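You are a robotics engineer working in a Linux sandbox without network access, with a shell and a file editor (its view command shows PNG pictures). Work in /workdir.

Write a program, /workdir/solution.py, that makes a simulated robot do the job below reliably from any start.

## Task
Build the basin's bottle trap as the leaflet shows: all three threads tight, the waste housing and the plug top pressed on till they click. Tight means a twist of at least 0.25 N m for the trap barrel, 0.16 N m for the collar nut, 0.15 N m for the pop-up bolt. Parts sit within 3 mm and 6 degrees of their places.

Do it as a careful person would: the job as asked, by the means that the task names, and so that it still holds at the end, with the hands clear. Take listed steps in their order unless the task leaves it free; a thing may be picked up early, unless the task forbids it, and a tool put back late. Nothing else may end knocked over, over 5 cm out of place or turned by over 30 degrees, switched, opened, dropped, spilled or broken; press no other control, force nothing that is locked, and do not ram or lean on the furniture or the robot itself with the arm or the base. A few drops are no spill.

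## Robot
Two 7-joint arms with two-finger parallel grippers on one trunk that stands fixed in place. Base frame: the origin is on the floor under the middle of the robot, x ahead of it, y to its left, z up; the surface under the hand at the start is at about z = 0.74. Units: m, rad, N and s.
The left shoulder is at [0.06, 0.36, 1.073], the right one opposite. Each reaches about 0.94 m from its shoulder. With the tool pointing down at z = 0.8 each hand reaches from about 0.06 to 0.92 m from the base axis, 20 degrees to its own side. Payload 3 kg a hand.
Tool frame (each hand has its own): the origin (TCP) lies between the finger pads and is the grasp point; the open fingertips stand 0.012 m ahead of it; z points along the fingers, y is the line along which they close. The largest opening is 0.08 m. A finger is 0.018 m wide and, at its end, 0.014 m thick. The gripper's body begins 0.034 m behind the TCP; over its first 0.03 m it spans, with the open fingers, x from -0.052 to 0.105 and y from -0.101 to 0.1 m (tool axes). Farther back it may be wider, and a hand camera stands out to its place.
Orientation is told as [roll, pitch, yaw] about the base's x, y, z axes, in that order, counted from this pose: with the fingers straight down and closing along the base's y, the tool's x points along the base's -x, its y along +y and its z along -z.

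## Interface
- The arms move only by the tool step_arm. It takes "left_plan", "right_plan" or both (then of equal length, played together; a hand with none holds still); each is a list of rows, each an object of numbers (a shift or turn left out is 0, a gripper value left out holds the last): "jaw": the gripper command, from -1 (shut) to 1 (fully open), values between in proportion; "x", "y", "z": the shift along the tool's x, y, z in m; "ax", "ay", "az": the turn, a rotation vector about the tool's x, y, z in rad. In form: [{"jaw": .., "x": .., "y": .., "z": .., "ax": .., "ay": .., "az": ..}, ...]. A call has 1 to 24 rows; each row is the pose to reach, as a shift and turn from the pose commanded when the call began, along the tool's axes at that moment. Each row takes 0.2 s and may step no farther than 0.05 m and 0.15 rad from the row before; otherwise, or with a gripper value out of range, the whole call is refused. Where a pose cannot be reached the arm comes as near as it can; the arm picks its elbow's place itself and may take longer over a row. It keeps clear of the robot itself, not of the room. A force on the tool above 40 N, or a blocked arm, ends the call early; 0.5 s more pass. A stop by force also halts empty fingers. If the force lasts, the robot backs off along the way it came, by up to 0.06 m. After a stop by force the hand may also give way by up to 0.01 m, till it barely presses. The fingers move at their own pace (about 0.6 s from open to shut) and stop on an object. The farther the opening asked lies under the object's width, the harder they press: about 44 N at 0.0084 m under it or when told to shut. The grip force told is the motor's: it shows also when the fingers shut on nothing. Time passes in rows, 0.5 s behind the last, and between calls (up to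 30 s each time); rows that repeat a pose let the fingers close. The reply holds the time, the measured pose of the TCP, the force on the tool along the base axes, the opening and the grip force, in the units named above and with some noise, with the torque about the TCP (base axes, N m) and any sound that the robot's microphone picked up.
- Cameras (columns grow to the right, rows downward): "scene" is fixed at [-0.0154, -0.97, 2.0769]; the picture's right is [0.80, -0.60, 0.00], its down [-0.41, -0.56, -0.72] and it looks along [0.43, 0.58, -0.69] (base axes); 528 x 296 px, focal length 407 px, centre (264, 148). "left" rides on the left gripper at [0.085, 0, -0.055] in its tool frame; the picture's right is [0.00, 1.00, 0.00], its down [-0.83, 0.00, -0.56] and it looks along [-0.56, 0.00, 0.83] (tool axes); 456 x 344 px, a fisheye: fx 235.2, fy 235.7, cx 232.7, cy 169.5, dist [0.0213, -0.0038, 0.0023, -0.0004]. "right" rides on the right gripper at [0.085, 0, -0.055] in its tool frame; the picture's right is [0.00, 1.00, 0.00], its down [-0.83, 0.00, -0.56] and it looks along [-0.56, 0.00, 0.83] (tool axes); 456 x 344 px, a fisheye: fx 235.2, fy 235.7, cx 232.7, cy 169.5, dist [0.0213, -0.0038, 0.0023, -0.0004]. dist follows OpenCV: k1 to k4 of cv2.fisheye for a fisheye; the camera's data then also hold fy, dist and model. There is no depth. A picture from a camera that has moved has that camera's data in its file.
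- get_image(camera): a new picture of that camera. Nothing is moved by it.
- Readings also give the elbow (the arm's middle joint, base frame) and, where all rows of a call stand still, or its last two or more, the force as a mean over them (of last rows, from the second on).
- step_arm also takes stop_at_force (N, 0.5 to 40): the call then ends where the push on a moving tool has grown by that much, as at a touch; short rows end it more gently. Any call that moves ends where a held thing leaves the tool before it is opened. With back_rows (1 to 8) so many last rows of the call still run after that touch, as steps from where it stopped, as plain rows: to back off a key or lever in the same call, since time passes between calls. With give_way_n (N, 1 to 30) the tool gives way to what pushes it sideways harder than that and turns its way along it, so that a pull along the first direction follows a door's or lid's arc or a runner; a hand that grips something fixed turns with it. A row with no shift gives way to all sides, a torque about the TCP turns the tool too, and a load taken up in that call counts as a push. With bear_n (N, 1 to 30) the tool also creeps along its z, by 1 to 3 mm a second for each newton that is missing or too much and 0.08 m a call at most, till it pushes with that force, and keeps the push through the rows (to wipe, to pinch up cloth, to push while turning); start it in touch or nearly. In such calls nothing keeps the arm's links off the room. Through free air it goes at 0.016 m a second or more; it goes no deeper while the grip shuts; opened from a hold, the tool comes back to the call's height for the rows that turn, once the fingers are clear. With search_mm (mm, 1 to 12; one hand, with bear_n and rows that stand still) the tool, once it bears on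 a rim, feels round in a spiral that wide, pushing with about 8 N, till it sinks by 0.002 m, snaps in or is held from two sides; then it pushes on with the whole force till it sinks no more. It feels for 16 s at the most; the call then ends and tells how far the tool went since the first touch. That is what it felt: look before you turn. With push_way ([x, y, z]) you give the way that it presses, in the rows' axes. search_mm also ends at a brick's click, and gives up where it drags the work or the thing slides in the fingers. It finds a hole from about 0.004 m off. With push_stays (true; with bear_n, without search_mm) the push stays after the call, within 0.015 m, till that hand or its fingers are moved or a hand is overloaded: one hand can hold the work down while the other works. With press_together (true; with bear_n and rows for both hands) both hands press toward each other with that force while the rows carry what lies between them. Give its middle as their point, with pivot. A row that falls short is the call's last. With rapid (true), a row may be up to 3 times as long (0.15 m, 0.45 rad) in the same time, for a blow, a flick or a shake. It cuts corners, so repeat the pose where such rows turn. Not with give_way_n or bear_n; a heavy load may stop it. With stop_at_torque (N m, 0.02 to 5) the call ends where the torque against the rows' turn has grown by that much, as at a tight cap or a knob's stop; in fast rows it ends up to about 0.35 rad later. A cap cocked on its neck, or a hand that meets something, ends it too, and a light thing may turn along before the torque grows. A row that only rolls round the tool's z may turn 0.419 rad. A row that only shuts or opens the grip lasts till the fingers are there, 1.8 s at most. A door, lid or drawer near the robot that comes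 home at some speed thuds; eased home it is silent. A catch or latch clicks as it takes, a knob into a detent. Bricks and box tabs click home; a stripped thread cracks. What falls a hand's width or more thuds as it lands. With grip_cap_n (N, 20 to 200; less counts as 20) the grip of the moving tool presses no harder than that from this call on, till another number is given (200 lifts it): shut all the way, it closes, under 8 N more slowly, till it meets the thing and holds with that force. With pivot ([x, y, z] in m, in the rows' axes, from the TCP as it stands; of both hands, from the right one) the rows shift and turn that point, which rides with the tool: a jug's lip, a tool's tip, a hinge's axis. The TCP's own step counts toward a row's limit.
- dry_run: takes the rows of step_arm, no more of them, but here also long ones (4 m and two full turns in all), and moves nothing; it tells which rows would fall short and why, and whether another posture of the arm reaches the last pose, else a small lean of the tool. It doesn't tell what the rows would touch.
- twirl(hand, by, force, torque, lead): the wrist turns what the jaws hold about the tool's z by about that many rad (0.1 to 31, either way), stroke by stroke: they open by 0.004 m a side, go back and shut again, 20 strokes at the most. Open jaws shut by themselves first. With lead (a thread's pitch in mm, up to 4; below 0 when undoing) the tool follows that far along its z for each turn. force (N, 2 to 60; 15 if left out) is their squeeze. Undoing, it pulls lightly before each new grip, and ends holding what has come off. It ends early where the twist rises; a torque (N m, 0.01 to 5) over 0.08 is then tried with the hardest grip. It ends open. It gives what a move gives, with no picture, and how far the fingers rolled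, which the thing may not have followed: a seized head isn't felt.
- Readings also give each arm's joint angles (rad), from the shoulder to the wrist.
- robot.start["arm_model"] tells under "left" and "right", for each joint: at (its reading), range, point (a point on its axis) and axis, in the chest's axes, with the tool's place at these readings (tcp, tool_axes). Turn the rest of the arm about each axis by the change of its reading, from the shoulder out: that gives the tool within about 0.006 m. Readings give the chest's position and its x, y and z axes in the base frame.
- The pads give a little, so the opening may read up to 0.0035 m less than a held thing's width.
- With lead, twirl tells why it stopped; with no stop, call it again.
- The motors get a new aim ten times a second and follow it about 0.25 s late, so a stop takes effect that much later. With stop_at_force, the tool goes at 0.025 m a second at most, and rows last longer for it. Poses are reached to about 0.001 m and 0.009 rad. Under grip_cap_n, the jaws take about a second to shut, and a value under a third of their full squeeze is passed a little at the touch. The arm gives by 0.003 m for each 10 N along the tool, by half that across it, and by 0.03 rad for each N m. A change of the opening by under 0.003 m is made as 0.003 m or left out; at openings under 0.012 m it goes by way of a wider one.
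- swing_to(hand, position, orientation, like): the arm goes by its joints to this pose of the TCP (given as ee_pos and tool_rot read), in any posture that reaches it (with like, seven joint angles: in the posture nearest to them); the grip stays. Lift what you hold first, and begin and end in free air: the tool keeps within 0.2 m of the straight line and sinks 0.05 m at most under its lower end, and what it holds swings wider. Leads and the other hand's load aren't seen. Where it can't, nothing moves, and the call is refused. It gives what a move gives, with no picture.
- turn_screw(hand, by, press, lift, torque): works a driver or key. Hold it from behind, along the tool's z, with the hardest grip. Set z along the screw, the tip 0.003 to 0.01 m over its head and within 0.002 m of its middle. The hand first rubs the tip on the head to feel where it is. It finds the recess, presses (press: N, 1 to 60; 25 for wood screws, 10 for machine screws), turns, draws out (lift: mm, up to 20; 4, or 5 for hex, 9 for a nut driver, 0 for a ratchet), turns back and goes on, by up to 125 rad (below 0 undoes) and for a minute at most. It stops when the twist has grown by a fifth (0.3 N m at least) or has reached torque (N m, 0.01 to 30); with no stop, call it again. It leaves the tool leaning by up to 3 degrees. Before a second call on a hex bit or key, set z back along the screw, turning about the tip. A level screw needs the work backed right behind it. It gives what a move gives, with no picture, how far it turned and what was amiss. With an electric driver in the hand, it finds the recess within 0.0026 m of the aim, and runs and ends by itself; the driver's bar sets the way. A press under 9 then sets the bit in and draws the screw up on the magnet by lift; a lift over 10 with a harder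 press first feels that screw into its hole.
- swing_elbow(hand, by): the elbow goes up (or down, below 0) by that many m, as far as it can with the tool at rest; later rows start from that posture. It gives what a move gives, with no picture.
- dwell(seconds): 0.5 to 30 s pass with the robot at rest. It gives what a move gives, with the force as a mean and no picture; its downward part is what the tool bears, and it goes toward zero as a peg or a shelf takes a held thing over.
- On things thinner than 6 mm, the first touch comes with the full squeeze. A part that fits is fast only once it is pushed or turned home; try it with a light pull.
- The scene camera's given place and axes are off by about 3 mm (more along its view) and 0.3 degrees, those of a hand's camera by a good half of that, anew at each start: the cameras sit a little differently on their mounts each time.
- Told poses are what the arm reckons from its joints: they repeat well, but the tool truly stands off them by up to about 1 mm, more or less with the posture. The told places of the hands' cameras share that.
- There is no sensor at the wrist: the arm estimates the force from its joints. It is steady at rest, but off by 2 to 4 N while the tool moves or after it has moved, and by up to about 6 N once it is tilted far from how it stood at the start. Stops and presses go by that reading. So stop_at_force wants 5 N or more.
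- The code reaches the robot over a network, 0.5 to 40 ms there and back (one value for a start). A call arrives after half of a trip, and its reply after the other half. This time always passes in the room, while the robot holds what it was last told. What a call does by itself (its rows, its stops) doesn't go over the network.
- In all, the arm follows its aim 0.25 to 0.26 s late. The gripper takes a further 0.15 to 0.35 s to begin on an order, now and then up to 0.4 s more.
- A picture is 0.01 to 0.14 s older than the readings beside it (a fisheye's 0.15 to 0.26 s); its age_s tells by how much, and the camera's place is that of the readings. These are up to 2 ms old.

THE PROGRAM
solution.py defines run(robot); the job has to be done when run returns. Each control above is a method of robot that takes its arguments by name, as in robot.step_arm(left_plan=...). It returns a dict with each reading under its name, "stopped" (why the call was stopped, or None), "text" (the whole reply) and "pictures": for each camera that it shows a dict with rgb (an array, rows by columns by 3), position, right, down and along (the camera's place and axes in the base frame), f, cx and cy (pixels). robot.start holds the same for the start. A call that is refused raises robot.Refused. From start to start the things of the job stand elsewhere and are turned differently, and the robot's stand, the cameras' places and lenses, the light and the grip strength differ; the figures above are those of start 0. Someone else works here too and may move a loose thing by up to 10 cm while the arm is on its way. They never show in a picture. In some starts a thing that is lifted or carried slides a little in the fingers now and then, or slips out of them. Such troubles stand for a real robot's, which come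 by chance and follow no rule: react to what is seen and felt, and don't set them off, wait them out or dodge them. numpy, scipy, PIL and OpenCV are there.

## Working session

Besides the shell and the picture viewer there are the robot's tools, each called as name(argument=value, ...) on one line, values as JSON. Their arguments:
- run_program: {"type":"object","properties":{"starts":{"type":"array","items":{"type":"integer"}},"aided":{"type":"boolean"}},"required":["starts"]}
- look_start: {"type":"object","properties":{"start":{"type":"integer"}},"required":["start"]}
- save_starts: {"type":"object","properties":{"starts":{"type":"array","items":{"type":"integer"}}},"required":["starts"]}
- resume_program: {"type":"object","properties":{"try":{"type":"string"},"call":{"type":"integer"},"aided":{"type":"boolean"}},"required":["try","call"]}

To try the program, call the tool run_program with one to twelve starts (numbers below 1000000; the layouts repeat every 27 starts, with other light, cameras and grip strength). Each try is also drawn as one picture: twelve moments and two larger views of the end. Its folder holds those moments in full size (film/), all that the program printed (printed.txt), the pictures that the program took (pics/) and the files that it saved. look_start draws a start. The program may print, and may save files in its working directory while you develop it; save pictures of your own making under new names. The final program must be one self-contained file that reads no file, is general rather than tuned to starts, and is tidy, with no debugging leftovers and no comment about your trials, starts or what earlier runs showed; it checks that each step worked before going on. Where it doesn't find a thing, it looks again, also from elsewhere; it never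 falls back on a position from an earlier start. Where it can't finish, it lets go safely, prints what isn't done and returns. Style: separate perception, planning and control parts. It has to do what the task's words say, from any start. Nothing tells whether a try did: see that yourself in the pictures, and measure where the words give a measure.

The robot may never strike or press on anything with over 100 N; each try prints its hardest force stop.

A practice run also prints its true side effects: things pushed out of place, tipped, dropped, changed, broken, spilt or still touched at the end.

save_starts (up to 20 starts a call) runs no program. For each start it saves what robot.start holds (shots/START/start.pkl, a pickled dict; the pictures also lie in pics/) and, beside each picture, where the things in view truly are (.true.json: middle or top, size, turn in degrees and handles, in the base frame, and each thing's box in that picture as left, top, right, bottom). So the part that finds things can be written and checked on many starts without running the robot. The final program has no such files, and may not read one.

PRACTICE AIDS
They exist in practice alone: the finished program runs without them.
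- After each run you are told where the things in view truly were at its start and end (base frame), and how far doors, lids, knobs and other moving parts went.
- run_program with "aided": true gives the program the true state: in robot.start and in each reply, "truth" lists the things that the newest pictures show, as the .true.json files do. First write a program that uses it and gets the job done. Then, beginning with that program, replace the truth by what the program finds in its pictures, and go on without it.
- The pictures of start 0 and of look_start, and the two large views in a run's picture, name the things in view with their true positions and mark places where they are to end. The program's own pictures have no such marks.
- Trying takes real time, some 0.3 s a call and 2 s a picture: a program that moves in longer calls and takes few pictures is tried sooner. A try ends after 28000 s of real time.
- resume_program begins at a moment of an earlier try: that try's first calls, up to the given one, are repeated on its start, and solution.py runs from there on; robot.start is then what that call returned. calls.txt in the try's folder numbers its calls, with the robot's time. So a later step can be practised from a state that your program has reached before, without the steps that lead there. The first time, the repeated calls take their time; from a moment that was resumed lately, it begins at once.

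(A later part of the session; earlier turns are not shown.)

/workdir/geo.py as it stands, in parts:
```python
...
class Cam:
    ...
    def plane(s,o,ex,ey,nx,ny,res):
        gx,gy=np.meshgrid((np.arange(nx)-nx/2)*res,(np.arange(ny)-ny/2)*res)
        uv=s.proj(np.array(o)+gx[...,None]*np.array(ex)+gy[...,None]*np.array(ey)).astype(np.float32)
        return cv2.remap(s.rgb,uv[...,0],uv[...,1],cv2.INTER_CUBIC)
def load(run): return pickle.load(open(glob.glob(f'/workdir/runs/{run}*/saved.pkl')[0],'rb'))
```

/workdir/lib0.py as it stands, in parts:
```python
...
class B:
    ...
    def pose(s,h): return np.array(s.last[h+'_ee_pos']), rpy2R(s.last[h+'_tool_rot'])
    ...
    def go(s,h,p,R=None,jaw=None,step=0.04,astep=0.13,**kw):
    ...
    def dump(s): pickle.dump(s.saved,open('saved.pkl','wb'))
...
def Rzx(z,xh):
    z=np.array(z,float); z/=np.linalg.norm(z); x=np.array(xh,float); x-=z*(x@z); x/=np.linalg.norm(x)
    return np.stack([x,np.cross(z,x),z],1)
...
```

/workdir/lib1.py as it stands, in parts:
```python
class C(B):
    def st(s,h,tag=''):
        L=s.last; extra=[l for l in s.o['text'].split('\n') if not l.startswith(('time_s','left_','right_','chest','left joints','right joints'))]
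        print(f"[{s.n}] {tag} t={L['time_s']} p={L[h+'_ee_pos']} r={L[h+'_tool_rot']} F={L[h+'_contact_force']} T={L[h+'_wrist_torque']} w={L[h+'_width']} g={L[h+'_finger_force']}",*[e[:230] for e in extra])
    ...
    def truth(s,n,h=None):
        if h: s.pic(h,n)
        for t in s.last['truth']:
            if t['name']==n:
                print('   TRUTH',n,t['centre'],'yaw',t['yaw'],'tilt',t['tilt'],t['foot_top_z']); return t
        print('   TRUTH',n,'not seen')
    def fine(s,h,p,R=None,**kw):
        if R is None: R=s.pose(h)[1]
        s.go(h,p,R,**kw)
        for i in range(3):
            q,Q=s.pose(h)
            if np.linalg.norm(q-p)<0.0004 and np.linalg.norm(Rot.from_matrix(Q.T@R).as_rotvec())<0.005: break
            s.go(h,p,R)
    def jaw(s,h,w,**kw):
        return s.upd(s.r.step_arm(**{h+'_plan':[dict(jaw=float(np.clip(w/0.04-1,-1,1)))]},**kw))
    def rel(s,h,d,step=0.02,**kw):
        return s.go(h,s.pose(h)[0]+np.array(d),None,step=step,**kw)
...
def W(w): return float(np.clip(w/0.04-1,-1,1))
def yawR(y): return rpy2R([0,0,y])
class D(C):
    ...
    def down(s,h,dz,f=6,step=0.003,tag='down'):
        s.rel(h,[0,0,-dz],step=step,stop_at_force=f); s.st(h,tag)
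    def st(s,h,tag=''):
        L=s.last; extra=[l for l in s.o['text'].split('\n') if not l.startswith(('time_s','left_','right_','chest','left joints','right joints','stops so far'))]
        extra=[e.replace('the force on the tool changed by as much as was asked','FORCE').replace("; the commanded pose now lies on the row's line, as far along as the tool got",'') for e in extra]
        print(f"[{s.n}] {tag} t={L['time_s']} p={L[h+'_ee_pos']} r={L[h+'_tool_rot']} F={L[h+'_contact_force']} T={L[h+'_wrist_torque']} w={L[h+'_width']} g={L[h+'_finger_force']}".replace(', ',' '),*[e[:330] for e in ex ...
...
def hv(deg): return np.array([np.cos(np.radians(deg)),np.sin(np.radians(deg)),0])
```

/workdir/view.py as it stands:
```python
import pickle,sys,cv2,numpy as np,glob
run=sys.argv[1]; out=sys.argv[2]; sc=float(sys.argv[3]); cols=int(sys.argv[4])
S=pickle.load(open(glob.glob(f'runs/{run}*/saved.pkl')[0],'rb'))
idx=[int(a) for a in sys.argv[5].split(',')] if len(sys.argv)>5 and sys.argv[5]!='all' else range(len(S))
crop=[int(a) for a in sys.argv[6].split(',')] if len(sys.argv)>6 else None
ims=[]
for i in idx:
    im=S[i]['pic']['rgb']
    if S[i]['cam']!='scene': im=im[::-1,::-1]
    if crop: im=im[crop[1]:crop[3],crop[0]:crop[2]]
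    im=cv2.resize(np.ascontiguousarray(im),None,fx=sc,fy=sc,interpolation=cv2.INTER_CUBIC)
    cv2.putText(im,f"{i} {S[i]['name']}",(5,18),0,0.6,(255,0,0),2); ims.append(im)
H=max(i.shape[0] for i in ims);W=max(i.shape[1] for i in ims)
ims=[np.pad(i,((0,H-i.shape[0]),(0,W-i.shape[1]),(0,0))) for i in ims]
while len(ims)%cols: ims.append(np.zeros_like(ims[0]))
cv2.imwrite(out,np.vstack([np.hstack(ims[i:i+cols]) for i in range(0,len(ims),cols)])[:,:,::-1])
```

resume_program(try="022_start7", call=359, aided=true)

```text
start 7: the program ran to its end; ended at 473 s after 49 calls; force stops 0; side effects: none; picture: runs/023_start7/film.png
truly, at the start (base frame, m): hair sieve middle [0.637, 0.0, 0.777], turned -66.0 degrees; base seal middle [0.672, 0.155, 0.759], turned -90.0 degrees; dip tube middle [0.774, 0.129, 0.797], turned -51.0 degrees; tube washer middle [0.743, 0.36, 0.751], turned 114.0 degrees; waste gasket middle [0.672, -0.205, 0.76], turned -90.0 degrees; strainer flange middle [0.789, -0.172, 0.757], turned 176.0 degrees; trap barrel middle [0.62, 0.368, 0.77], turned 153.0 degrees; collar nut middle [0.639, -0.113, 0.758], turned 26.0 degrees; waste housing middle [0.775, -0.067, 0.769], turned 81.0 degrees; pop-up bolt middle [0.706, -0.317, 0.759], turned 85.0 degrees; plug top middle [0.81, -0.326, 0.758], turned -170.0 degrees; trap base middle [0.74, 0.02, 0.776], turned -90.0 degrees; grey draining board middle [0.74, 0.02, 0.755], turned -90.0 degrees
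truly, at the end (base frame, m): base seal middle [0.741, 0.02, 0.792], turned -60.0 degrees; trap barrel middle [0.732, 0.035, 0.831], turned 117.0 degrees; pop-up bolt middle [0.705, -0.311, 0.759], turned 96.0 degrees; plug top middle [0.81, -0.326, 0.758], turned -170.0 degrees; trap base middle [0.74, 0.02, 0.776], turned -53.0 degrees; grey draining board middle [0.74, 0.02, 0.755], turned -90.0 degrees; bottle trap leaflet middle [1.018, -0.089, 0.873], turned -95.0 degrees
[1] unload t=416.6 p=[0.7406 0.0201 0.9218] r=[0.002 -0.002 0.499] F=[-1.1 0.7 0.4] T=[0.13 -0.32 -0.13] w=0.0552 g=28.9
   TRUTH waste gasket [0.672, -0.205, 0.76] yaw -90.0 tilt 0 [0.757, 0.763]
[12] grip t=429.9 p=[0.6716 -0.2298 0.7714] r=[0.004 -0.002 0.005] F=[-1.6 1.5 0.2] T=[0.0 -0.14 -0.14] w=0.0059 g=17.6
   TRUTH waste gasket [0.671, -0.204, 0.97] yaw -89.0 tilt 0 [0.967, 0.973]
[19]  t=438.6 p=[0.7407 -0.0056 0.954] r=[0.002 -0.002 -0.005] F=[-1.6 -0.3 0.4] T=[0.23 -0.29 -0.03] w=0.0059 g=17.2
   TRUTH waste gasket [0.741, 0.02, 0.943] yaw -90.0 tilt 0 [0.939, 0.946]
   TRUTH waste housing [0.74, 0.02, 0.913] yaw 19.0 tilt 0 [0.892, 0.934]
[21] down t=440.8 p=[0.7416 -0.0059 0.9463] r=[0.002 -0.002 -0.003] F=[-1.8 -0.1 0.4] T=[0.05 -0.1 -0.05] w=0.0059 g=17.7 stopped in row 6 (right hand): FORCE
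   TRUTH waste gasket [0.742, 0.02, 0.935] yaw -89.0 tilt 0 [0.932, 0.938]
   TRUTH waste gasket [0.74, 0.02, 0.933] yaw -91.0 tilt 0 [0.93, 0.936]
   TRUTH strainer flange [0.789, -0.172, 0.757] yaw 176.0 tilt 0 [0.748, 0.767]
[33] grip t=453.9 p=[0.7881 -0.1722 0.7646] r=[-0.007 -0.002 1.564] F=[-1.5 0.3 0.0] T=[0.23 -0.14 -0.1] w=0.0581 g=29.2
   TRUTH strainer flange [0.788, -0.172, 0.758] yaw 176.0 tilt 0 [0.748, 0.767]
   TRUTH strainer flange [0.74, 0.021, 0.953] yaw 115.0 tilt 1 [0.943, 0.963]
[42] down t=466.6 p=[0.7412 0.0202 0.9389] r=[-0.004 0.0 0.503] F=[-2.5 -0.4 -0.9] T=[0.17 -0.11 -0.11] w=0.0579 g=29.7 stopped in row 14 (right hand): FORCE
   TRUTH strainer flange [0.741, 0.02, 0.932] yaw 115.0 tilt 1 [0.922, 0.942]
   TRUTH strainer flange [0.741, 0.02, 0.931] yaw 115.0 tilt 0 [0.922, 0.941]
   TRUTH pop-up bolt [0.705, -0.311, 0.759] yaw 96.0 tilt 90 [0.744, 0.774]
```

```bash
cd /workdir; head -8 runs/023_start7/printed.txt; python view.py 023 tmp/a.png 1.3 4 all 100,30,356,260
```

```text
[1] unload t=416.6 p=[0.7406 0.0201 0.9218] r=[0.002 -0.002 0.499] F=[-1.1 0.7 0.4] T=[0.13 -0.32 -0.13] w=0.0552 g=28.9
   TRUTH waste gasket [0.672, -0.205, 0.76] yaw -90.0 tilt 0 [0.757, 0.763]
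[12] grip t=429.9 p=[0.6716 -0.2298 0.7714] r=[0.004 -0.002 0.005] F=[-1.6 1.5 0.2] T=[0.0 -0.14 -0.14] w=0.0059 g=17.6
   TRUTH waste gasket [0.671, -0.204, 0.97] yaw -89.0 tilt 0 [0.967, 0.973]
[19]  t=438.6 p=[0.7407 -0.0056 0.954] r=[0.002 -0.002 -0.005] F=[-1.6 -0.3 0.4] T=[0.23 -0.29 -0.03] w=0.0059 g=17.2
   TRUTH waste gasket [0.741, 0.02, 0.943] yaw -90.0 tilt 0 [0.939, 0.946]
   TRUTH waste housing [0.74, 0.02, 0.913] yaw 19.0 tilt 0 [0.892, 0.934]
[21] down t=440.8 p=[0.7416 -0.0059 0.9463] r=[0.002 -0.002 -0.003] F=[-1.8 -0.1 0.4] T=[0.05 -0.1 -0.05] w=0.0059 g=17.7 stopped in row 6 (right hand): FORCE
```

View /workdir/tmp/a.png

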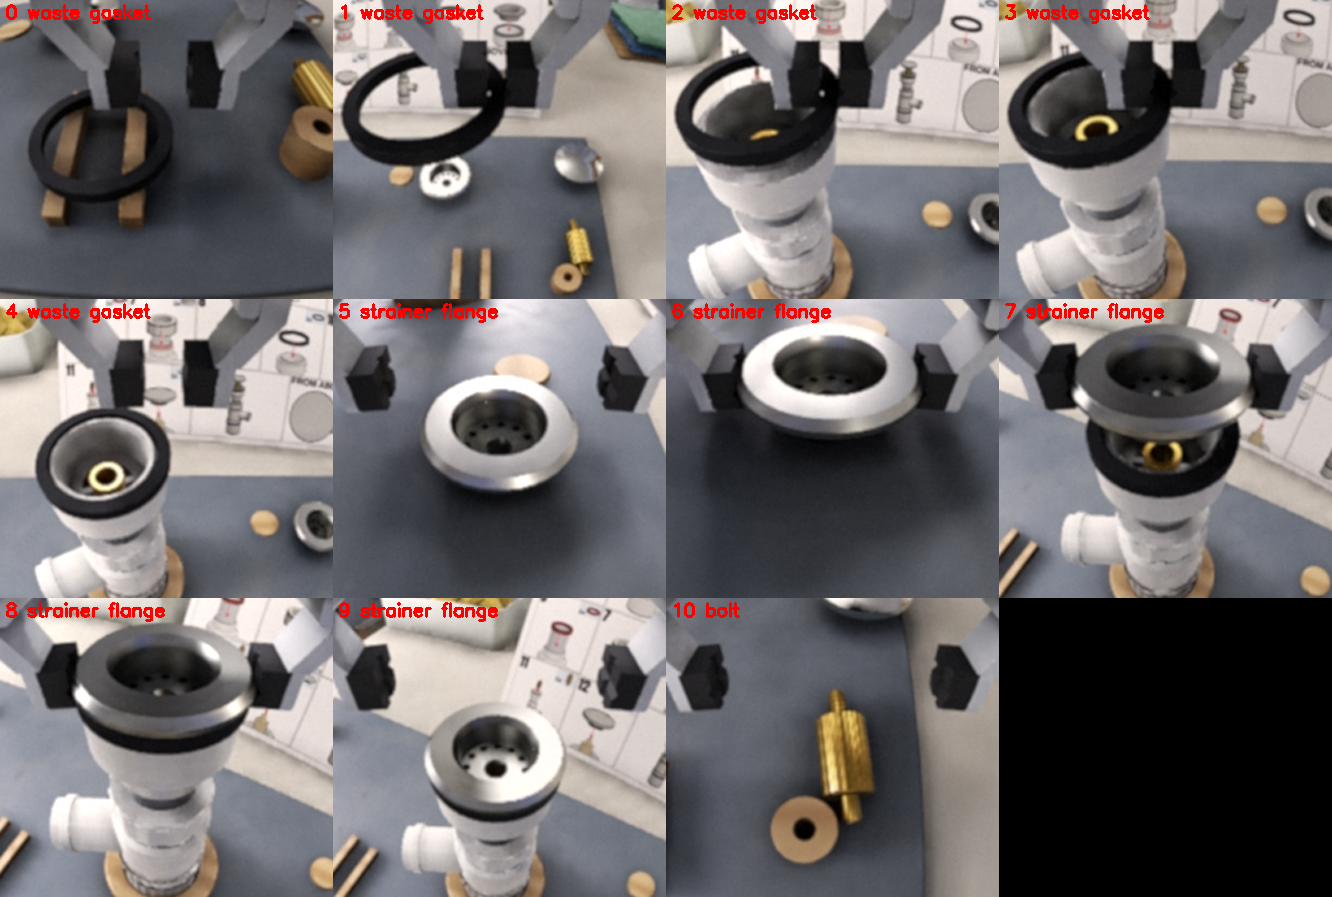

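```bash
cd /workdir; cat > tmp/bolt.py <<'E'
import sys; sys.path.insert(0,'.')
from geo import *
ims=[]
for run,idx in (('023',10),('005',2),('005',3)):
    S=load(run)[idx]; t=[t for t in S['truth'] if t['name']=='pop-up bolt'][0]; print(t)
    c=Cam(S['pic']); a=np.radians(t['yaw']-90); ex=np.array([np.cos(a),np.sin(a),0]); v=np.array(t['centre'])-c.p; ey=np.cross(v,ex); ey/=np.linalg.norm(ey)
    im=c.plane(t['centre'],ex,ey,900,400,0.0001).copy()
    for k in range(-40,41,5): cv2.line(im,(450+k*10,0),(450+k*10,15 if k%10 else 30),(255,0,0),1)
    for k in range(-15,16,5): cv2.line(im,(0,200+k*10),(15,200+k*10),(255,0,0),1)
    ims.append(im)
S=load('004')
cv2.imwrite('tmp/a.png',np.vstack(ims)[:,:,::-1])
E
python tmp/bolt.py; python view.py 004 tmp/b.png 2.5 1 9 60,60,400,300
```

```text
{'name': 'pop-up bolt', 'centre': [0.705, -0.311, 0.759], 'size': [0.022, 0.022, 0.06], 'yaw': 96.0, 'tilt': 90, 'foot_top_z': [0.744, 0.774]}
{'name': 'pop-up bolt', 'centre': [0.84, -0.322, 0.751], 'size': [0.022, 0.022, 0.06], 'yaw': 157.0, 'tilt': 91, 'foot_top_z': [0.735, 0.767]}
{'name': 'pop-up bolt', 'centre': [0.84, -0.322, 0.751], 'size': [0.022, 0.022, 0.06], 'yaw': 157.0, 'tilt': 91, 'foot_top_z': [0.735, 0.767]}
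```

View /workdir/tmp/a.png

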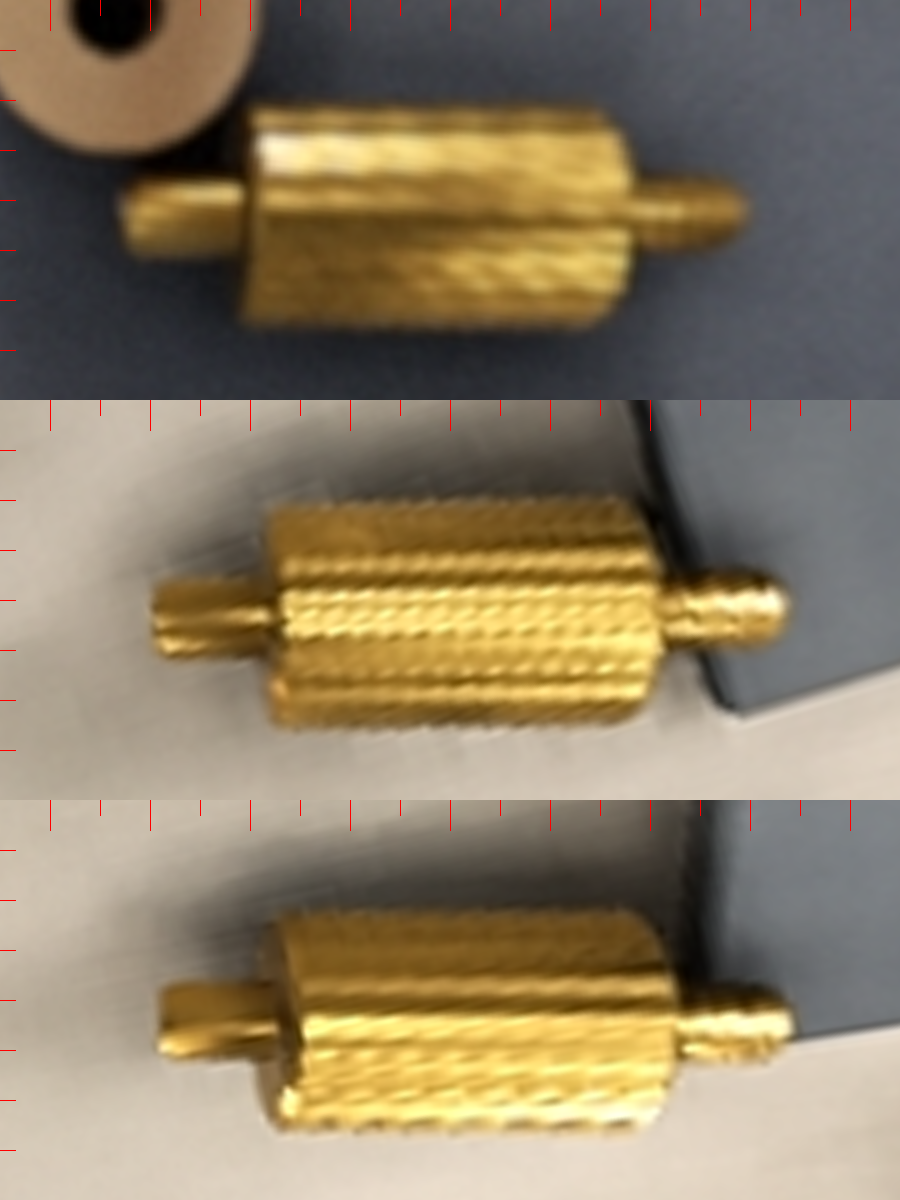

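View /workdir/tmp/b.png

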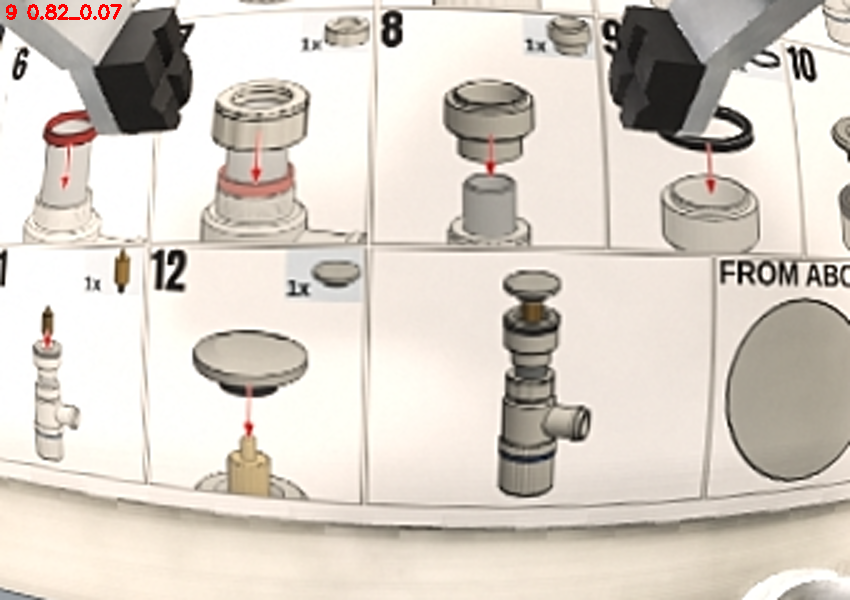

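```bash
cd /workdir; cat > e17.py <<'E'
import time
def run(robot):
    b=D(robot); h='right'; g='left'
    B0=np.array([0.7405,0.02,0])
    c=np.array([0.705,-0.311,0.7615])+hv(186)*0.008; R=yawR(np.radians(6))
    b.go(h,c+Z*0.04,R,jaw=W(0.034)); b.fine(h,c,R,step=0.005,stop_at_force=8); b.jaw(h,0); b.st(h,'grip'); b.truth('pop-up bolt',h)
    b.rel(h,[0,0,0.1]); b.truth('pop-up bolt',h); b.go(h,[0.68,-0.2,1.0],yawR(-1.4))
    R=Rzx(hv(75),Z); p=B0-hv(75)*0.0025
    b.go(h,p+Z*1.0,R); b.fine(h,p+Z*0.985,R,step=0.01); b.st(h,'over'); b.truth('pop-up bolt',h); b.truth('strainer flange')
    b.down(h,0.04,6,0.002); b.truth('pop-up bolt',h)
    b.jaw(h,0.04); b.truth('pop-up bolt',h); b.go(h,b.pose(h)[0]-R[:,2]*0.06+Z*0.02); b.truth('pop-up bolt',h)
    b.go(h,[0.70,-0.1,1.04],yawR(-1.3)); b.go(h,B0+Z*1.02,yawR(0)); b.truth('pop-up bolt',h)
    b.dump()
E
cat lib0.py lib1.py e17.py > solution.py
```

```text
(no output)
```

resume_program(try="023_start7", call=408, aided=true)

```text
start 7: the program ran to its end; ended at 505 s after 23 calls; force stops 0; side effects: none; picture: runs/024_start7/film.png
truly, at the start (base frame, m): hair sieve middle [0.637, 0.0, 0.777], turned -66.0 degrees; base seal middle [0.672, 0.155, 0.759], turned -90.0 degrees; dip tube middle [0.774, 0.129, 0.797], turned -51.0 degrees; tube washer middle [0.743, 0.36, 0.751], turned 114.0 degrees; waste gasket middle [0.672, -0.205, 0.76], turned -90.0 degrees; strainer flange middle [0.789, -0.172, 0.757], turned 176.0 degrees; trap barrel middle [0.62, 0.368, 0.77], turned 153.0 degrees; collar nut middle [0.639, -0.113, 0.758], turned 26.0 degrees; waste housing middle [0.775, -0.067, 0.769], turned 81.0 degrees; pop-up bolt middle [0.706, -0.317, 0.759], turned 85.0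 degrees; plug top middle [0.81, -0.326, 0.758], turned -170.0 degrees; trap base middle [0.74, 0.02, 0.776], turned -90.0 degrees; grey draining board middle [0.74, 0.02, 0.755], turned -90.0 degrees
truly, at the end (base frame, m): base seal middle [0.741, 0.02, 0.792], turned -60.0 degrees; waste gasket middle [0.74, 0.02, 0.933], turned -91.0 degrees; strainer flange middle [0.741, 0.02, 0.931], turned 115.0 degrees; trap barrel middle [0.732, 0.035, 0.831], turned 117.0 degrees; collar nut middle [0.74, 0.02, 0.867], turned -71.0 degrees; waste housing middle [0.74, 0.02, 0.913], turned 18.0 degrees; pop-up bolt middle [0.74, 0.02, 0.948], turned -75.0 degrees; plug top middle [0.81, -0.326, 0.758], turned -170.0 degrees; trap base middle [0.74, 0.02, 0.776], turned -53.0 degrees; grey draining board middle [0.74, 0.02, 0.755], turned -90.0 degrees; bottle trap leaflet middle [1.018, -0.089, 0.873], turned -95.0 degrees
[4] grip t=479.3 p=[0.6967 -0.3118 0.7615] r=[0.002 -0.002 0.101] F=[-2.4 0.5 1.1] T=[0.19 -0.19 -0.08] w=0.0209 g=28.7
   TRUTH pop-up bolt [0.706, -0.311, 0.759] yaw 96.0 tilt 90 [0.744, 0.774]
   TRUTH pop-up bolt [0.706, -0.311, 0.859] yaw 96.0 tilt 90 [0.844, 0.874]
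[13] over t=491.6 p=[0.7404 0.0173 0.985] r=[1.592 1.57 -0.238] F=[-0.5 0.6 0.1] T=[-0.02 0.12 -0.03] w=0.0209 g=29.4
   TRUTH pop-up bolt [0.741, 0.02, 0.976] yaw -75.0 tilt 0 [0.946, 1.006]
   TRUTH strainer flange [0.741, 0.02, 0.931] yaw 115.0 tilt 0 [0.922, 0.941]
[15] down t=495.5 p=[0.74 0.0177 0.9573] r=[1.164 1.571 -0.667] F=[-0.4 1.9 3.3] T=[-0.27 0.28 -0.14] w=0.0209 g=28.6 stopped in row 17 (right hand): FORCE
   TRUTH pop-up bolt [0.74, 0.02, 0.948] yaw -75.0 tilt 0 [0.918, 0.978]
   TRUTH pop-up bolt [0.74, 0.02, 0.948] yaw -75.0 tilt 0 [0.918, 0.978]
   TRUTH pop-up bolt [0.74, 0.02, 0.948] yaw -75.0 tilt 0 [0.918, 0.978]
   TRUTH pop-up bolt [0.74, 0.02, 0.948] yaw -75.0 tilt 0 [0.918, 0.978]
```

```bash
cd /workdir; python view.py 024 tmp/a.png 1.3 4 all 100,30,356,290
```

```text
(no output)
```

View /workdir/tmp/a.png

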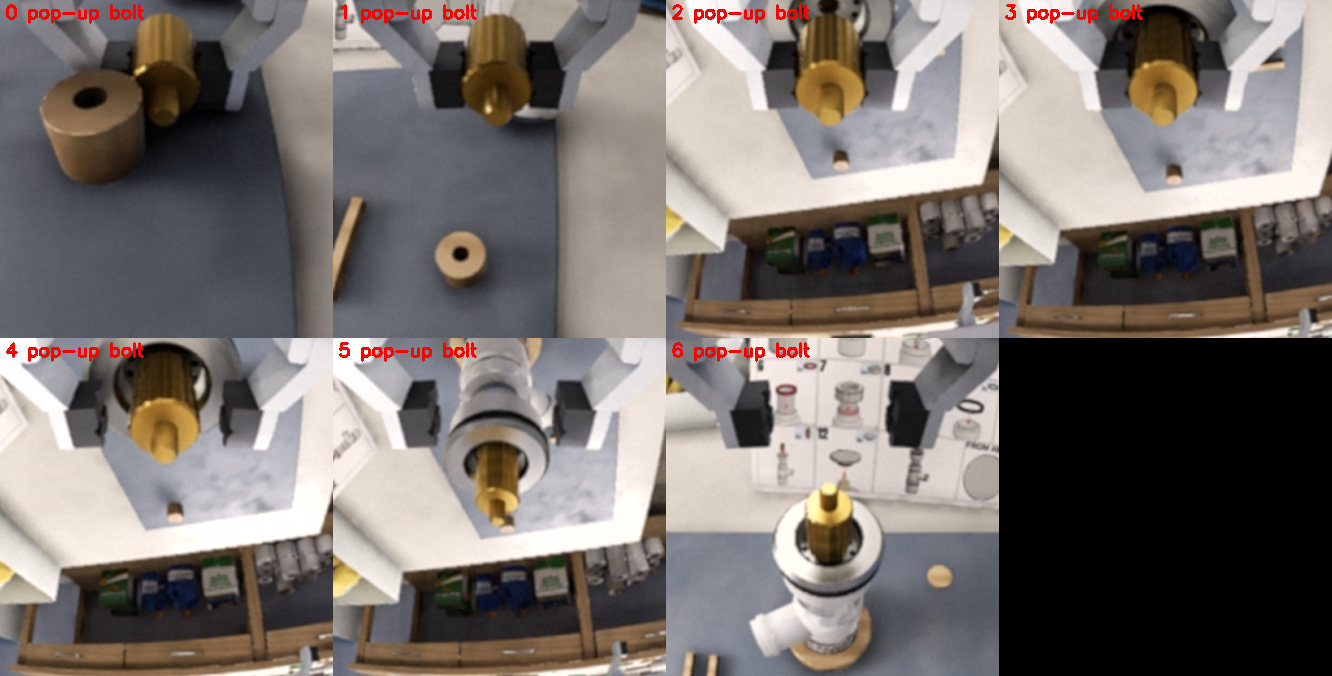

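```bash
cd /workdir; cat > e18.py <<'E'
import time
def run(robot):
    b=D(robot); h='right'; g='left'
    B0=np.array([0.7403,0.02,0])
    def tr(c=h):
        b.truth('pop-up bolt',c); b.truth('waste housing'); b.truth('trap barrel'); b.truth('strainer flange'); b.truth('dip tube')
    o=hv(117); gam=np.radians(10); R=Rzx(-o*np.cos(gam)-Z*np.sin(gam),Z); p=B0+Z*0.833+o*0.058
    b.go(g,[0.62,0.3,1.0],yawR(1.4),jaw=W(0.06))
    b.go(g,p-R[:,2]*0.08+Z*0.03,R); b.go(g,p-R[:,2]*0.04,R); b.go(g,p,R,step=0.01,stop_at_force=8); b.jaw(g,0); b.st(g,'hold')
    b.go(h,B0+Z*1.0,yawR(2.0),jaw=W(0.034)); b.go(h,B0+Z*0.985,yawR(3.8)); b.fine(h,B0+Z*0.9625,yawR(3.8),step=0.01); b.jaw(h,0); b.st(h,'grip')
    for j in range(4):
        b.S(h,[dict(z=0.006)]*2,'press')
        for i in range(3):
            b.S(h,[dict(az=0.4*k,z=0.002*0.4*k/6.283) for k in (1,2,3,4)],'turn',stop_at_torque=0.25); b.st(g,'     side')
            if i==2 or j==3 or b.o['stopped']: tr()
        z=b.pose(h)[0][2]
        b.S(h,[dict(z=-0.006)]*2,'unload')
        b.jaw(h,0.034)
        b.go(h,B0+Z*z,yawR(1.4),astep=0.14); b.fine(h,B0+Z*(z+0.000),yawR(3.8)); b.jaw(h,0)
    b.dump()
E
cat lib0.py lib1.py e18.py > solution.py
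```

```text
(no output)
```

resume_program(try="024_start7", call=431, aided=true)

```text
start 7: the program ran to its end; ended at 606 s after 64 calls; force stops 0; side effects: bt barrel is still touched; bt clicker is still touched; picture: runs/025_start7/film.png
truly, at the start (base frame, m): hair sieve middle [0.637, 0.0, 0.777], turned -66.0 degrees; base seal middle [0.672, 0.155, 0.759], turned -90.0 degrees; dip tube middle [0.774, 0.129, 0.797], turned -51.0 degrees; tube washer middle [0.743, 0.36, 0.751], turned 114.0 degrees; waste gasket middle [0.672, -0.205, 0.76], turned -90.0 degrees; strainer flange middle [0.789, -0.172, 0.757], turned 176.0 degrees; trap barrel middle [0.62, 0.368, 0.77], turned 153.0 degrees; collar nut middle [0.639, -0.113, 0.758], turned 26.0 degrees; waste housing middle [0.775, -0.067, 0.769], turned 81.0 degrees; pop-up bolt middle [0.706, -0.317, 0.759], turned 85.0 degrees; plug top middle [0.81, -0.326, 0.758], turned -170.0 degrees; trap base middle [0.74, 0.02, 0.776], turned -90.0 degrees; grey draining board middle [0.74, 0.02, 0.755], turned -90.0 degrees
truly, at the end (base frame, m): base seal middle [0.741, 0.02, 0.792], turned -60.0 degrees; dip tube middle [0.74, 0.02, 0.859], turned -14.0 degrees; waste gasket middle [0.74, 0.02, 0.933], turned -95.0 degrees; strainer flange middle [0.74, 0.021, 0.931], turned 111.0 degrees; trap barrel middle [0.732, 0.035, 0.831], turned 117.0 degrees; collar nut middle [0.74, 0.02, 0.867], turned -71.0 degrees; waste housing middle [0.74, 0.02, 0.913], turned 14.0 degrees; pop-up bolt middle [0.74, 0.02, 0.944], turned -95.0 degrees; plug top middle [0.81, -0.326, 0.758], turned -170.0 degrees; trap base middle [0.74, 0.02, 0.776], turned -54.0 degrees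; grey draining board middle [0.74, 0.02, 0.755], turned -90.0 degrees; bottle trap leaflet middle [1.018, -0.089, 0.873], turned -95.0 degrees
   TRUTH waste housing [0.74, 0.021, 0.913] yaw 16.0 tilt 0 [0.892, 0.934]
   TRUTH trap barrel [0.733, 0.036, 0.831] yaw 117.0 tilt 0 [0.795, 0.867]
   TRUTH strainer flange [0.741, 0.021, 0.931] yaw 113.0 tilt 0 [0.922, 0.941]
   TRUTH dip tube [0.74, 0.021, 0.859] yaw -12.0 tilt 0 [0.81, 0.908]
[44] unload t=573.4 p=[0.7406 0.0196 0.9588] r=[0.002 -0.004 -0.996] F=[-0.7 0.3 0.3] T=[0.11 -0.04 -0.14] w=0.0211 g=28.7
[50] press t=586.2 p=[0.7405 0.0201 0.9583] r=[0.002 -0.004 -2.48] F=[-3.0 -0.1 6.8] T=[0.06 -0.06 -0.17] w=0.0211 g=29.0
[51] turn t=588.1 p=[0.7407 0.02 0.958] r=[-0.003 -0.002 2.203] F=[-2.9 1.2 8.6] T=[-0.01 -0.04 -0.11] w=0.0211 g=29.4
[51]      side t=588.1 p=[0.7139 0.0719 0.833] r=[-0.014 1.391 2.028] F=[0.1 -0.5 2.1] T=[0.51 0.27 0.06] w=0.0315 g=28.8
   TRUTH pop-up bolt [0.741, 0.02, 0.945] yaw 88.0 tilt 0 [0.915, 0.975]
   TRUTH waste housing [0.741, 0.02, 0.913] yaw 16.0 tilt 0 [0.892, 0.934]
   TRUTH trap barrel [0.733, 0.035, 0.831] yaw 117.0 tilt 0 [0.795, 0.867]
   TRUTH strainer flange [0.741, 0.02, 0.931] yaw 113.0 tilt 0 [0.922, 0.941]
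   TRUTH dip tube [0.741, 0.02, 0.859] yaw -13.0 tilt 0 [0.81, 0.908]
[53] turn t=589.4 p=[0.7405 0.02 0.9578] r=[0.002 -0.005 0.601] F=[-2.2 0.8 8.2] T=[0.14 0.08 -0.18] w=0.0211 g=29.3
[53]      side t=589.4 p=[0.7138 0.0719 0.8329] r=[-0.025 1.393 2.016] F=[-0.3 -0.2 2.1] T=[0.49 0.27 -0.03] w=0.0315 g=29.0
   TRUTH pop-up bolt [0.74, 0.02, 0.945] yaw -3.0 tilt 0 [0.914, 0.975]
   TRUTH waste housing [0.74, 0.02, 0.913] yaw 15.0 tilt 0 [0.892, 0.934]
   TRUTH trap barrel [0.732, 0.035, 0.831] yaw 117.0 tilt 0 [0.795, 0.867]
   TRUTH strainer flange [0.74, 0.02, 0.931] yaw 112.0 tilt 0 [0.922, 0.941]
   TRUTH dip tube [0.74, 0.02, 0.859] yaw -14.0 tilt 0 [0.81, 0.908]
[55] turn t=591.5 p=[0.741 0.0197 0.9574] r=[0.002 0.004 -0.995] F=[-1.4 0.7 9.0] T=[0.07 -0.12 -0.19] w=0.0211 g=28.8
[55]      side t=591.5 p=[0.7139 0.072 0.8329] r=[-0.012 1.393 2.028] F=[-0.1 0.0 1.5] T=[0.36 0.15 -0.14] w=0.0315 g=29.1
   TRUTH pop-up bolt [0.741, 0.02, 0.944] yaw -95.0 tilt 0 [0.914, 0.974]
   TRUTH waste housing [0.741, 0.02, 0.913] yaw 15.0 tilt 0 [0.892, 0.934]
   TRUTH trap barrel [0.732, 0.035, 0.831] yaw 117.0 tilt 0 [0.795, 0.867]
   TRUTH strainer flange [0.741, 0.021, 0.931] yaw 112.0 tilt 0 [0.922, 0.941]
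   TRUTH dip tube [0.741, 0.02, 0.859] yaw -14.0 tilt 0 [0.81, 0.908]
[57] unload t=592.4 p=[0.7404 0.0195 0.9575] r=[0.0 0.003 -1.002] F=[-0.7 1.4 0.8] T=[0.08 -0.18 -0.14] w=0.0211 g=29.2
```

```bash
cd /workdir; head -62 runs/025_start7/printed.txt | cut -c1-200
```

```text
[5] hold t=513.7 p=[0.714 0.0721 0.8329] r=[-0.01 1.393 2.03] F=[-1.2 0.3 2.6] T=[0.47 0.37 0.02] w=0.0315 g=29.0
[12] grip t=526.5 p=[0.7405 0.0201 0.9628] r=[0.0 0.0 -2.49] F=[-2.1 -0.6 -0.7] T=[0.29 -0.32 -0.12] w=0.0211 g=29.0
[13] press t=527.4 p=[0.7406 0.0204 0.9627] r=[0.0 0.002 -2.49] F=[-3.4 -1.1 8.0] T=[0.22 -0.24 -0.1] w=0.0211 g=28.4
[14] turn t=528.7 p=[0.741 0.0202 0.9624] r=[0.002 0.002 2.203] F=[-3.7 -0.2 8.5] T=[-0.12 -0.29 -0.15] w=0.0211 g=29.4
[14]      side t=528.7 p=[0.714 0.0721 0.8329] r=[-0.002 1.393 2.039] F=[-0.3 0.8 2.6] T=[0.51 0.42 0.08] w=0.0315 g=29.1
[15] turn t=530.0 p=[0.7405 0.0203 0.9619] r=[0.0 -0.005 0.599] F=[-1.3 0.0 8.2] T=[0.25 0.04 -0.25] w=0.0211 g=29.5
[15]      side t=530.0 p=[0.714 0.0721 0.8329] r=[-0.003 1.393 2.039] F=[-0.2 0.5 2.7] T=[0.53 0.43 0.08] w=0.0315 g=29.2
[16] turn t=532.1 p=[0.7406 0.02 0.9616] r=[0.002 -0.002 -1.0] F=[-2.7 -0.9 9.8] T=[0.03 -0.05 -0.03] w=0.0211 g=28.7
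[16]      side t=532.1 p=[0.714 0.072 0.833] r=[-0.01 1.391 2.031] F=[0.5 0.0 3.0] T=[0.54 0.39 0.04] w=0.0315 g=29.5
   TRUTH pop-up bolt [0.74, 0.02, 0.947] yaw 10.0 tilt 0 [0.917, 0.977]
   TRUTH waste housing [0.74, 0.02, 0.913] yaw 17.0 tilt 0 [0.892, 0.934]
   TRUTH trap barrel [0.733, 0.035, 0.831] yaw 117.0 tilt 0 [0.795, 0.867]
   TRUTH strainer flange [0.741, 0.02, 0.931] yaw 114.0 tilt 0 [0.922, 0.941]
   TRUTH dip tube [0.74, 0.02, 0.859] yaw -11.0 tilt 0 [0.81, 0.908]
[18] unload t=533.0 p=[0.7404 0.0203 0.9617] r=[0.002 -0.003 -1.003] F=[-1.2 0.2 0.8] T=[0.07 -0.16 -0.1] w=0.0211 g=28.7
[26] press t=547.4 p=[0.7409 0.0201 0.9617] r=[0.004 0.009 -2.487] F=[-2.7 -0.4 7.8] T=[0.12 0.1 -0.16] w=0.0211 g=29.2
[27] turn t=548.7 p=[0.7407 0.0199 0.9613] r=[-0.004 0.002 2.197] F=[-2.4 -0.3 7.7] T=[-0.03 -0.01 -0.13] w=0.0211 g=28.9
[27]      side t=548.7 p=[0.714 0.072 0.8329] r=[-0.007 1.393 2.035] F=[0.4 0.0 2.8] T=[0.57 0.38 -0.02] w=0.0315 g=28.7
[28] turn t=550.0 p=[0.7406 0.0199 0.961] r=[0.0 -0.005 0.599] F=[-1.9 1.4 8.6] T=[0.01 0.24 -0.17] w=0.0211 g=28.7
[28]      side t=550.0 p=[0.714 0.0719 0.833] r=[-0.012 1.391 2.028] F=[0.6 -0.4 2.8] T=[0.56 0.35 0.03] w=0.0315 g=29.2
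[29] turn t=551.3 p=[0.7407 0.0202 0.9606] r=[0.003 -0.005 -1.0] F=[-3.2 -0.2 8.2] T=[0.17 0.0 -0.03] w=0.0211 g=29.2
[29]      side t=551.3 p=[0.714 0.0719 0.833] r=[-0.012 1.392 2.028] F=[0.6 -0.3 2.8] T=[0.56 0.34 0.03] w=0.0315 g=28.1
   TRUTH pop-up bolt [0.74, 0.02, 0.946] yaw 95.0 tilt 0 [0.916, 0.976]
   TRUTH waste housing [0.74, 0.02, 0.913] yaw 17.0 tilt 0 [0.892, 0.934]
   TRUTH trap barrel [0.733, 0.035, 0.831] yaw 117.0 tilt 0 [0.795, 0.867]
   TRUTH strainer flange [0.741, 0.02, 0.931] yaw 114.0 tilt 0 [0.922, 0.941]
   TRUTH dip tube [0.74, 0.02, 0.859] yaw -12.0 tilt 0 [0.81, 0.908]
[31] unload t=552.2 p=[0.7405 0.02 0.9607] r=[0.003 -0.005 -1.0] F=[-2.2 0.0 0.1] T=[0.24 -0.16 -0.01] w=0.0211 g=28.5
[39] press t=566.9 p=[0.7401 0.0197 0.9595] r=[0.003 0.002 -2.479] F=[-3.0 -1.3 9.3] T=[0.0 -0.01 -0.22] w=0.0211 g=28.8
[40] turn t=569.0 p=[0.7399 0.0202 0.9594] r=[-0.005 0.0 2.202] F=[-3.1 0.2 8.7] T=[0.21 0.08 -0.19] w=0.0211 g=29.1
[40]      side t=569.0 p=[0.714 0.0719 0.833] r=[-0.014 1.391 2.026] F=[0.2 -0.1 3.0] T=[0.58 0.35 -0.01] w=0.0315 g=28.8
[41] turn t=571.0 p=[0.7404 0.0203 0.9591] r=[0.0 -0.008 0.605] F=[-1.9 0.8 9.0] T=[0.03 -0.05 -0.01] w=0.0211 g=28.9
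[41]      side t=571.0 p=[0.7139 0.072 0.8329] r=[-0.019 1.394 2.021] F=[-0.5 0.1 2.7] T=[0.52 0.26 -0.06] w=0.0315 g=28.9
[42] turn t=572.5 p=[0.7412 0.0198 0.9589] r=[0.0 -0.002 -0.996] F=[-0.9 -0.3 8.3] T=[0.08 0.24 -0.13] w=0.0211 g=28.8
[42]      side t=572.5 p=[0.714 0.0722 0.8328] r=[-0.005 1.395 2.035] F=[-0.8 0.2 2.5] T=[0.47 0.28 -0.02] w=0.0315 g=29.2
   TRUTH pop-up bolt [0.74, 0.021, 0.945] yaw 180.0 tilt 0 [0.915, 0.975]
   TRUTH waste housing [0.74, 0.021, 0.913] yaw 16.0 tilt 0 [0.892, 0.934]
   TRUTH trap barrel [0.733, 0.036, 0.831] yaw 117.0 tilt 0 [0.795, 0.867]
   TRUTH strainer flange [0.741, 0.021, 0.931] yaw 113.0 tilt 0 [0.922, 0.941]
   TRUTH dip tube [0.74, 0.021, 0.859] yaw -12.0 tilt 0 [0.81, 0.908]
[44] unload t=573.4 p=[0.7406 0.0196 0.9588] r=[0.002 -0.004 -0.996] F=[-0.7 0.3 0.3] T=[0.11 -0.04 -0.14] w=0.0211 g=28.7
[50] press t=586.2 p=[0.7405 0.0201 0.9583] r=[0.002 -0.004 -2.48] F=[-3.0 -0.1 6.8] T=[0.06 -0.06 -0.17] w=0.0211 g=29.0
[51] turn t=588.1 p=[0.7407 0.02 0.958] r=[-0.003 -0.002 2.203] F=[-2.9 1.2 8.6] T=[-0.01 -0.04 -0.11] w=0.0211 g=29.4
[51]      side t=588.1 p=[0.7139 0.0719 0.833] r=[-0.014 1.391 2.028] F=[0.1 -0.5 2.1] T=[0.51 0.27 0.06] w=0.0315 g=28.8
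   TRUTH pop-up bolt [0.741, 0.02, 0.945] yaw 88.0 tilt 0 [0.915, 0.975]
   TRUTH waste housing [0.741, 0.02, 0.913] yaw 16.0 tilt 0 [0.892, 0.934]
   TRUTH trap barrel [0.733, 0.035, 0.831] yaw 117.0 tilt 0 [0.795, 0.867]
   TRUTH strainer flange [0.741, 0.02, 0.931] yaw 113.0 tilt 0 [0.922, 0.941]
   TRUTH dip tube [0.741, 0.02, 0.859] yaw -13.0 tilt 0 [0.81, 0.908]
[53] turn t=589.4 p=[0.7405 0.02 0.9578] r=[0.002 -0.005 0.601] F=[-2.2 0.8 8.2] T=[0.14 0.08 -0.18] w=0.0211 g=29.3
[53]      side t=589.4 p=[0.7138 0.0719 0.8329] r=[-0.025 1.393 2.016] F=[-0.3 -0.2 2.1] T=[0.49 0.27 -0.03] w=0.0315 g=29.0
   TRUTH pop-up bolt [0.74, 0.02, 0.945] yaw -3.0 tilt 0 [0.914, 0.975]
   TRUTH waste housing [0.74, 0.02, 0.913] yaw 15.0 tilt 0 [0.892, 0.934]
   TRUTH trap barrel [0.732, 0.035, 0.831] yaw 117.0 tilt 0 [0.795, 0.867]
   TRUTH strainer flange [0.74, 0.02, 0.931] yaw 112.0 tilt 0 [0.922, 0.941]
   TRUTH dip tube [0.74, 0.02, 0.859] yaw -14.0 tilt 0 [0.81, 0.908]
[55] turn t=591.5 p=[0.741 0.0197 0.9574] r=[0.002 0.004 -0.995] F=[-1.4 0.7 9.0] T=[0.07 -0.12 -0.19] w=0.0211 g=28.8
[55]      side t=591.5 p=[0.7139 0.072 0.8329] r=[-0.012 1.393 2.028] F=[-0.1 0.0 1.5] T=[0.36 0.15 -0.14] w=0.0315 g=29.1
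   TRUTH pop-up bolt [0.741, 0.02, 0.944] yaw -95.0 tilt 0 [0.914, 0.974]
   TRUTH waste housing [0.741, 0.02, 0.913] yaw 15.0 tilt 0 [0.892, 0.934]
   TRUTH trap barrel [0.732, 0.035, 0.831] yaw 117.0 tilt 0 [0.795, 0.867]
   TRUTH strainer flange [0.741, 0.021, 0.931] yaw 112.0 tilt 0 [0.922, 0.941]
```

```bash
cd /workdir; cat > e18.py <<'E'
import time
def run(robot):
    b=D(robot); h='right'; g='left'
    B0=np.array([0.7403,0.02,0])
    def tr(c=h):
        b.truth('pop-up bolt',c); b.truth('waste housing'); b.truth('dip tube')
    for j in range(3):
        b.S(h,[dict(z=0.006)]*2,'press')
        for i in range(3):
            b.S(h,[dict(az=0.4*k,z=0.00125*0.4*k/6.283) for k in (1,2,3,4)],'turn',stop_at_torque=0.25); 
            tr()
            t=[t for t in b.last['truth'] if t['name']=='waste housing'][0]
            if b.o['stopped'] or abs(t['yaw']-14)>15: b.st(g,'side'); b.dump(); return
        z=b.pose(h)[0][2]
        b.S(h,[dict(z=-0.006)]*2,'unload')
        b.jaw(h,0.034); b.S(h,[dict(az=-0.4*k) for k in range(1,13)],'back'); b.jaw(h,0)
    b.dump()
E
cat lib0.py lib1.py e18.py > solution.py
```

```text
(no output)
```

resume_program(try="025_start7", call=495, aided=true)

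```text
start 7: the program ran to its end; ended at 638 s after 33 calls; force stops 0; side effects: bt barrel is still touched; bt clicker is still touched; picture: runs/026_start7/film.png
truly, at the start (base frame, m): hair sieve middle [0.637, 0.0, 0.777], turned -66.0 degrees; base seal middle [0.672, 0.155, 0.759], turned -90.0 degrees; dip tube middle [0.774, 0.129, 0.797], turned -51.0 degrees; tube washer middle [0.743, 0.36, 0.751], turned 114.0 degrees; waste gasket middle [0.672, -0.205, 0.76], turned -90.0 degrees; strainer flange middle [0.789, -0.172, 0.757], turned 176.0 degrees; trap barrel middle [0.62, 0.368, 0.77], turned 153.0 degrees; collar nut middle [0.639, -0.113, 0.758], turned 26.0 degrees; waste housing middle [0.775, -0.067, 0.769], turned 81.0 degrees; pop-up bolt middle [0.706, -0.317, 0.759], turned 85.0 degrees; plug top middle [0.81, -0.326, 0.758], turned -170.0 degrees; trap base middle [0.74, 0.02, 0.776], turned -90.0 degrees; grey draining board middle [0.74, 0.02, 0.755], turned -90.0 degrees
truly, at the end (base frame, m): base seal middle [0.741, 0.02, 0.792], turned -60.0 degrees; dip tube middle [0.74, 0.02, 0.859], turned -15.0 degrees; waste gasket middle [0.74, 0.02, 0.933], turned -96.0 degrees; strainer flange middle [0.74, 0.021, 0.931], turned 111.0 degrees; trap barrel middle [0.733, 0.035, 0.831], turned 117.0 degrees; collar nut middle [0.74, 0.02, 0.867], turned -71.0 degrees; waste housing middle [0.74, 0.02, 0.913], turned 14.0 degrees; pop-up bolt middle [0.74, 0.02, 0.941], turned 159.0 degrees; plug top middle [0.81, -0.326, 0.758], turned -170.0 degrees; trap base middle [0.74, 0.02, 0.776], turned -54.0 degrees; grey draining board middle [0.74, 0.02, 0.755], turned -90.0 degrees; bottle trap leaflet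 middle [1.018, -0.089, 0.873], turned -95.0 degrees
w=0.0213 g=29.1
   TRUTH pop-up bolt [0.74, 0.02, 0.943] yaw -102.0 tilt 0 [0.913, 0.973]
   TRUTH waste housing [0.74, 0.02, 0.913] yaw 14.0 tilt 0 [0.892, 0.934]
   TRUTH dip tube [0.74, 0.02, 0.859] yaw -14.0 tilt 0 [0.81, 0.908]
[15] turn t=619.9 p=[0.7405 0.0199 0.956] r=[0.002 -0.002 0.599] F=[-2.3 0.0 9.8] T=[0.12 0.12 -0.2] w=0.0213 g=29.3
   TRUTH pop-up bolt [0.741, 0.02, 0.943] yaw 166.0 tilt 0 [0.913, 0.973]
   TRUTH waste housing [0.741, 0.02, 0.913] yaw 14.0 tilt 0 [0.892, 0.934]
   TRUTH dip tube [0.74, 0.02, 0.859] yaw -14.0 tilt 0 [0.81, 0.908]
[17] turn t=621.6 p=[0.7405 0.02 0.9557] r=[0.002 0.0 -0.996] F=[-2.0 0.3 8.9] T=[-0.25 -0.09 -0.07] w=0.0213 g=28.7
   TRUTH pop-up bolt [0.74, 0.02, 0.942] yaw 75.0 tilt 0 [0.912, 0.972]
   TRUTH waste housing [0.74, 0.02, 0.913] yaw 14.0 tilt 0 [0.892, 0.934]
   TRUTH dip tube [0.74, 0.02, 0.859] yaw -15.0 tilt 0 [0.81, 0.908]
[19] unload t=622.5 p=[0.7403 0.02 0.9557] r=[0.0 0.0 -0.999] F=[-0.5 0.6 0.1] T=[-0.15 -0.2 -0.09] w=0.0213 g=29.2
[21] back t=626.5 p=[0.7406 0.02 0.955] r=[0.002 -0.002 -2.477] F=[-0.5 -0.1 0.7] T=[0.13 0.07 -0.15] w=0.0343 g=0.0
[23] press t=628.5 p=[0.7406 0.0201 0.9552] r=[0.004 0.0 -2.478] F=[-3.4 -0.2 9.5] T=[0.04 0.02 -0.13] w=0.0213 g=29.8
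[24] turn t=629.8 p=[0.7408 0.0196 0.9549] r=[0.002 -0.003 2.199] F=[-2.9 -0.5 10.0] T=[-0.01 -0.03 -0.05] w=0.0213 g=28.7
   TRUTH pop-up bolt [0.74, 0.02, 0.942] yaw -18.0 tilt 0 [0.912, 0.972]
   TRUTH waste housing [0.74, 0.02, 0.913] yaw 14.0 tilt 0 [0.892, 0.934]
   TRUTH dip tube [0.74, 0.02, 0.859] yaw -15.0 tilt 0 [0.81, 0.908]
[26] turn t=631.2 p=[0.7406 0.02 0.9546] r=[0.002 0.002 0.605] F=[-3.1 -0.2 10.1] T=[0.01 0.16 -0.16] w=0.0213 g=28.5
   TRUTH pop-up bolt [0.741, 0.02, 0.942] yaw -109.0 tilt 0 [0.912, 0.972]
   TRUTH waste housing [0.74, 0.02, 0.913] yaw 14.0 tilt 0 [0.892, 0.934]
   TRUTH dip tube [0.74, 0.02, 0.859] yaw -15.0 tilt 0 [0.81, 0.908]
[28] turn t=632.5 p=[0.7403 0.02 0.9546] r=[0.0 0.002 -0.996] F=[-2.2 -0.2 8.8] T=[0.02 -0.14 -0.2] w=0.0213 g=29.1
   TRUTH pop-up bolt [0.74, 0.02, 0.941] yaw 159.0 tilt 0 [0.911, 0.971]
   TRUTH waste housing [0.74, 0.02, 0.913] yaw 14.0 tilt 0 [0.892, 0.934]
   TRUTH dip tube [0.74, 0.02, 0.859] yaw -15.0 tilt 0 [0.81, 0.908]
[30] unload t=633.4 p=[0.7402 0.0201 0.9546] r=[0.0 0.002 -0.994] F=[-0.8 0.5 0.3] T=[0.08 -0.27 -0.21] w=0.0213 g=28.9
[32] back t=637.4 p=[0.7401 0.0201 0.9547] r=[-0.004 -0.007 -2.475] F=[-2.3 0.3 -0.7] T=[0.14 -0.2 -0.22] w=0.0343 g=0.0
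```

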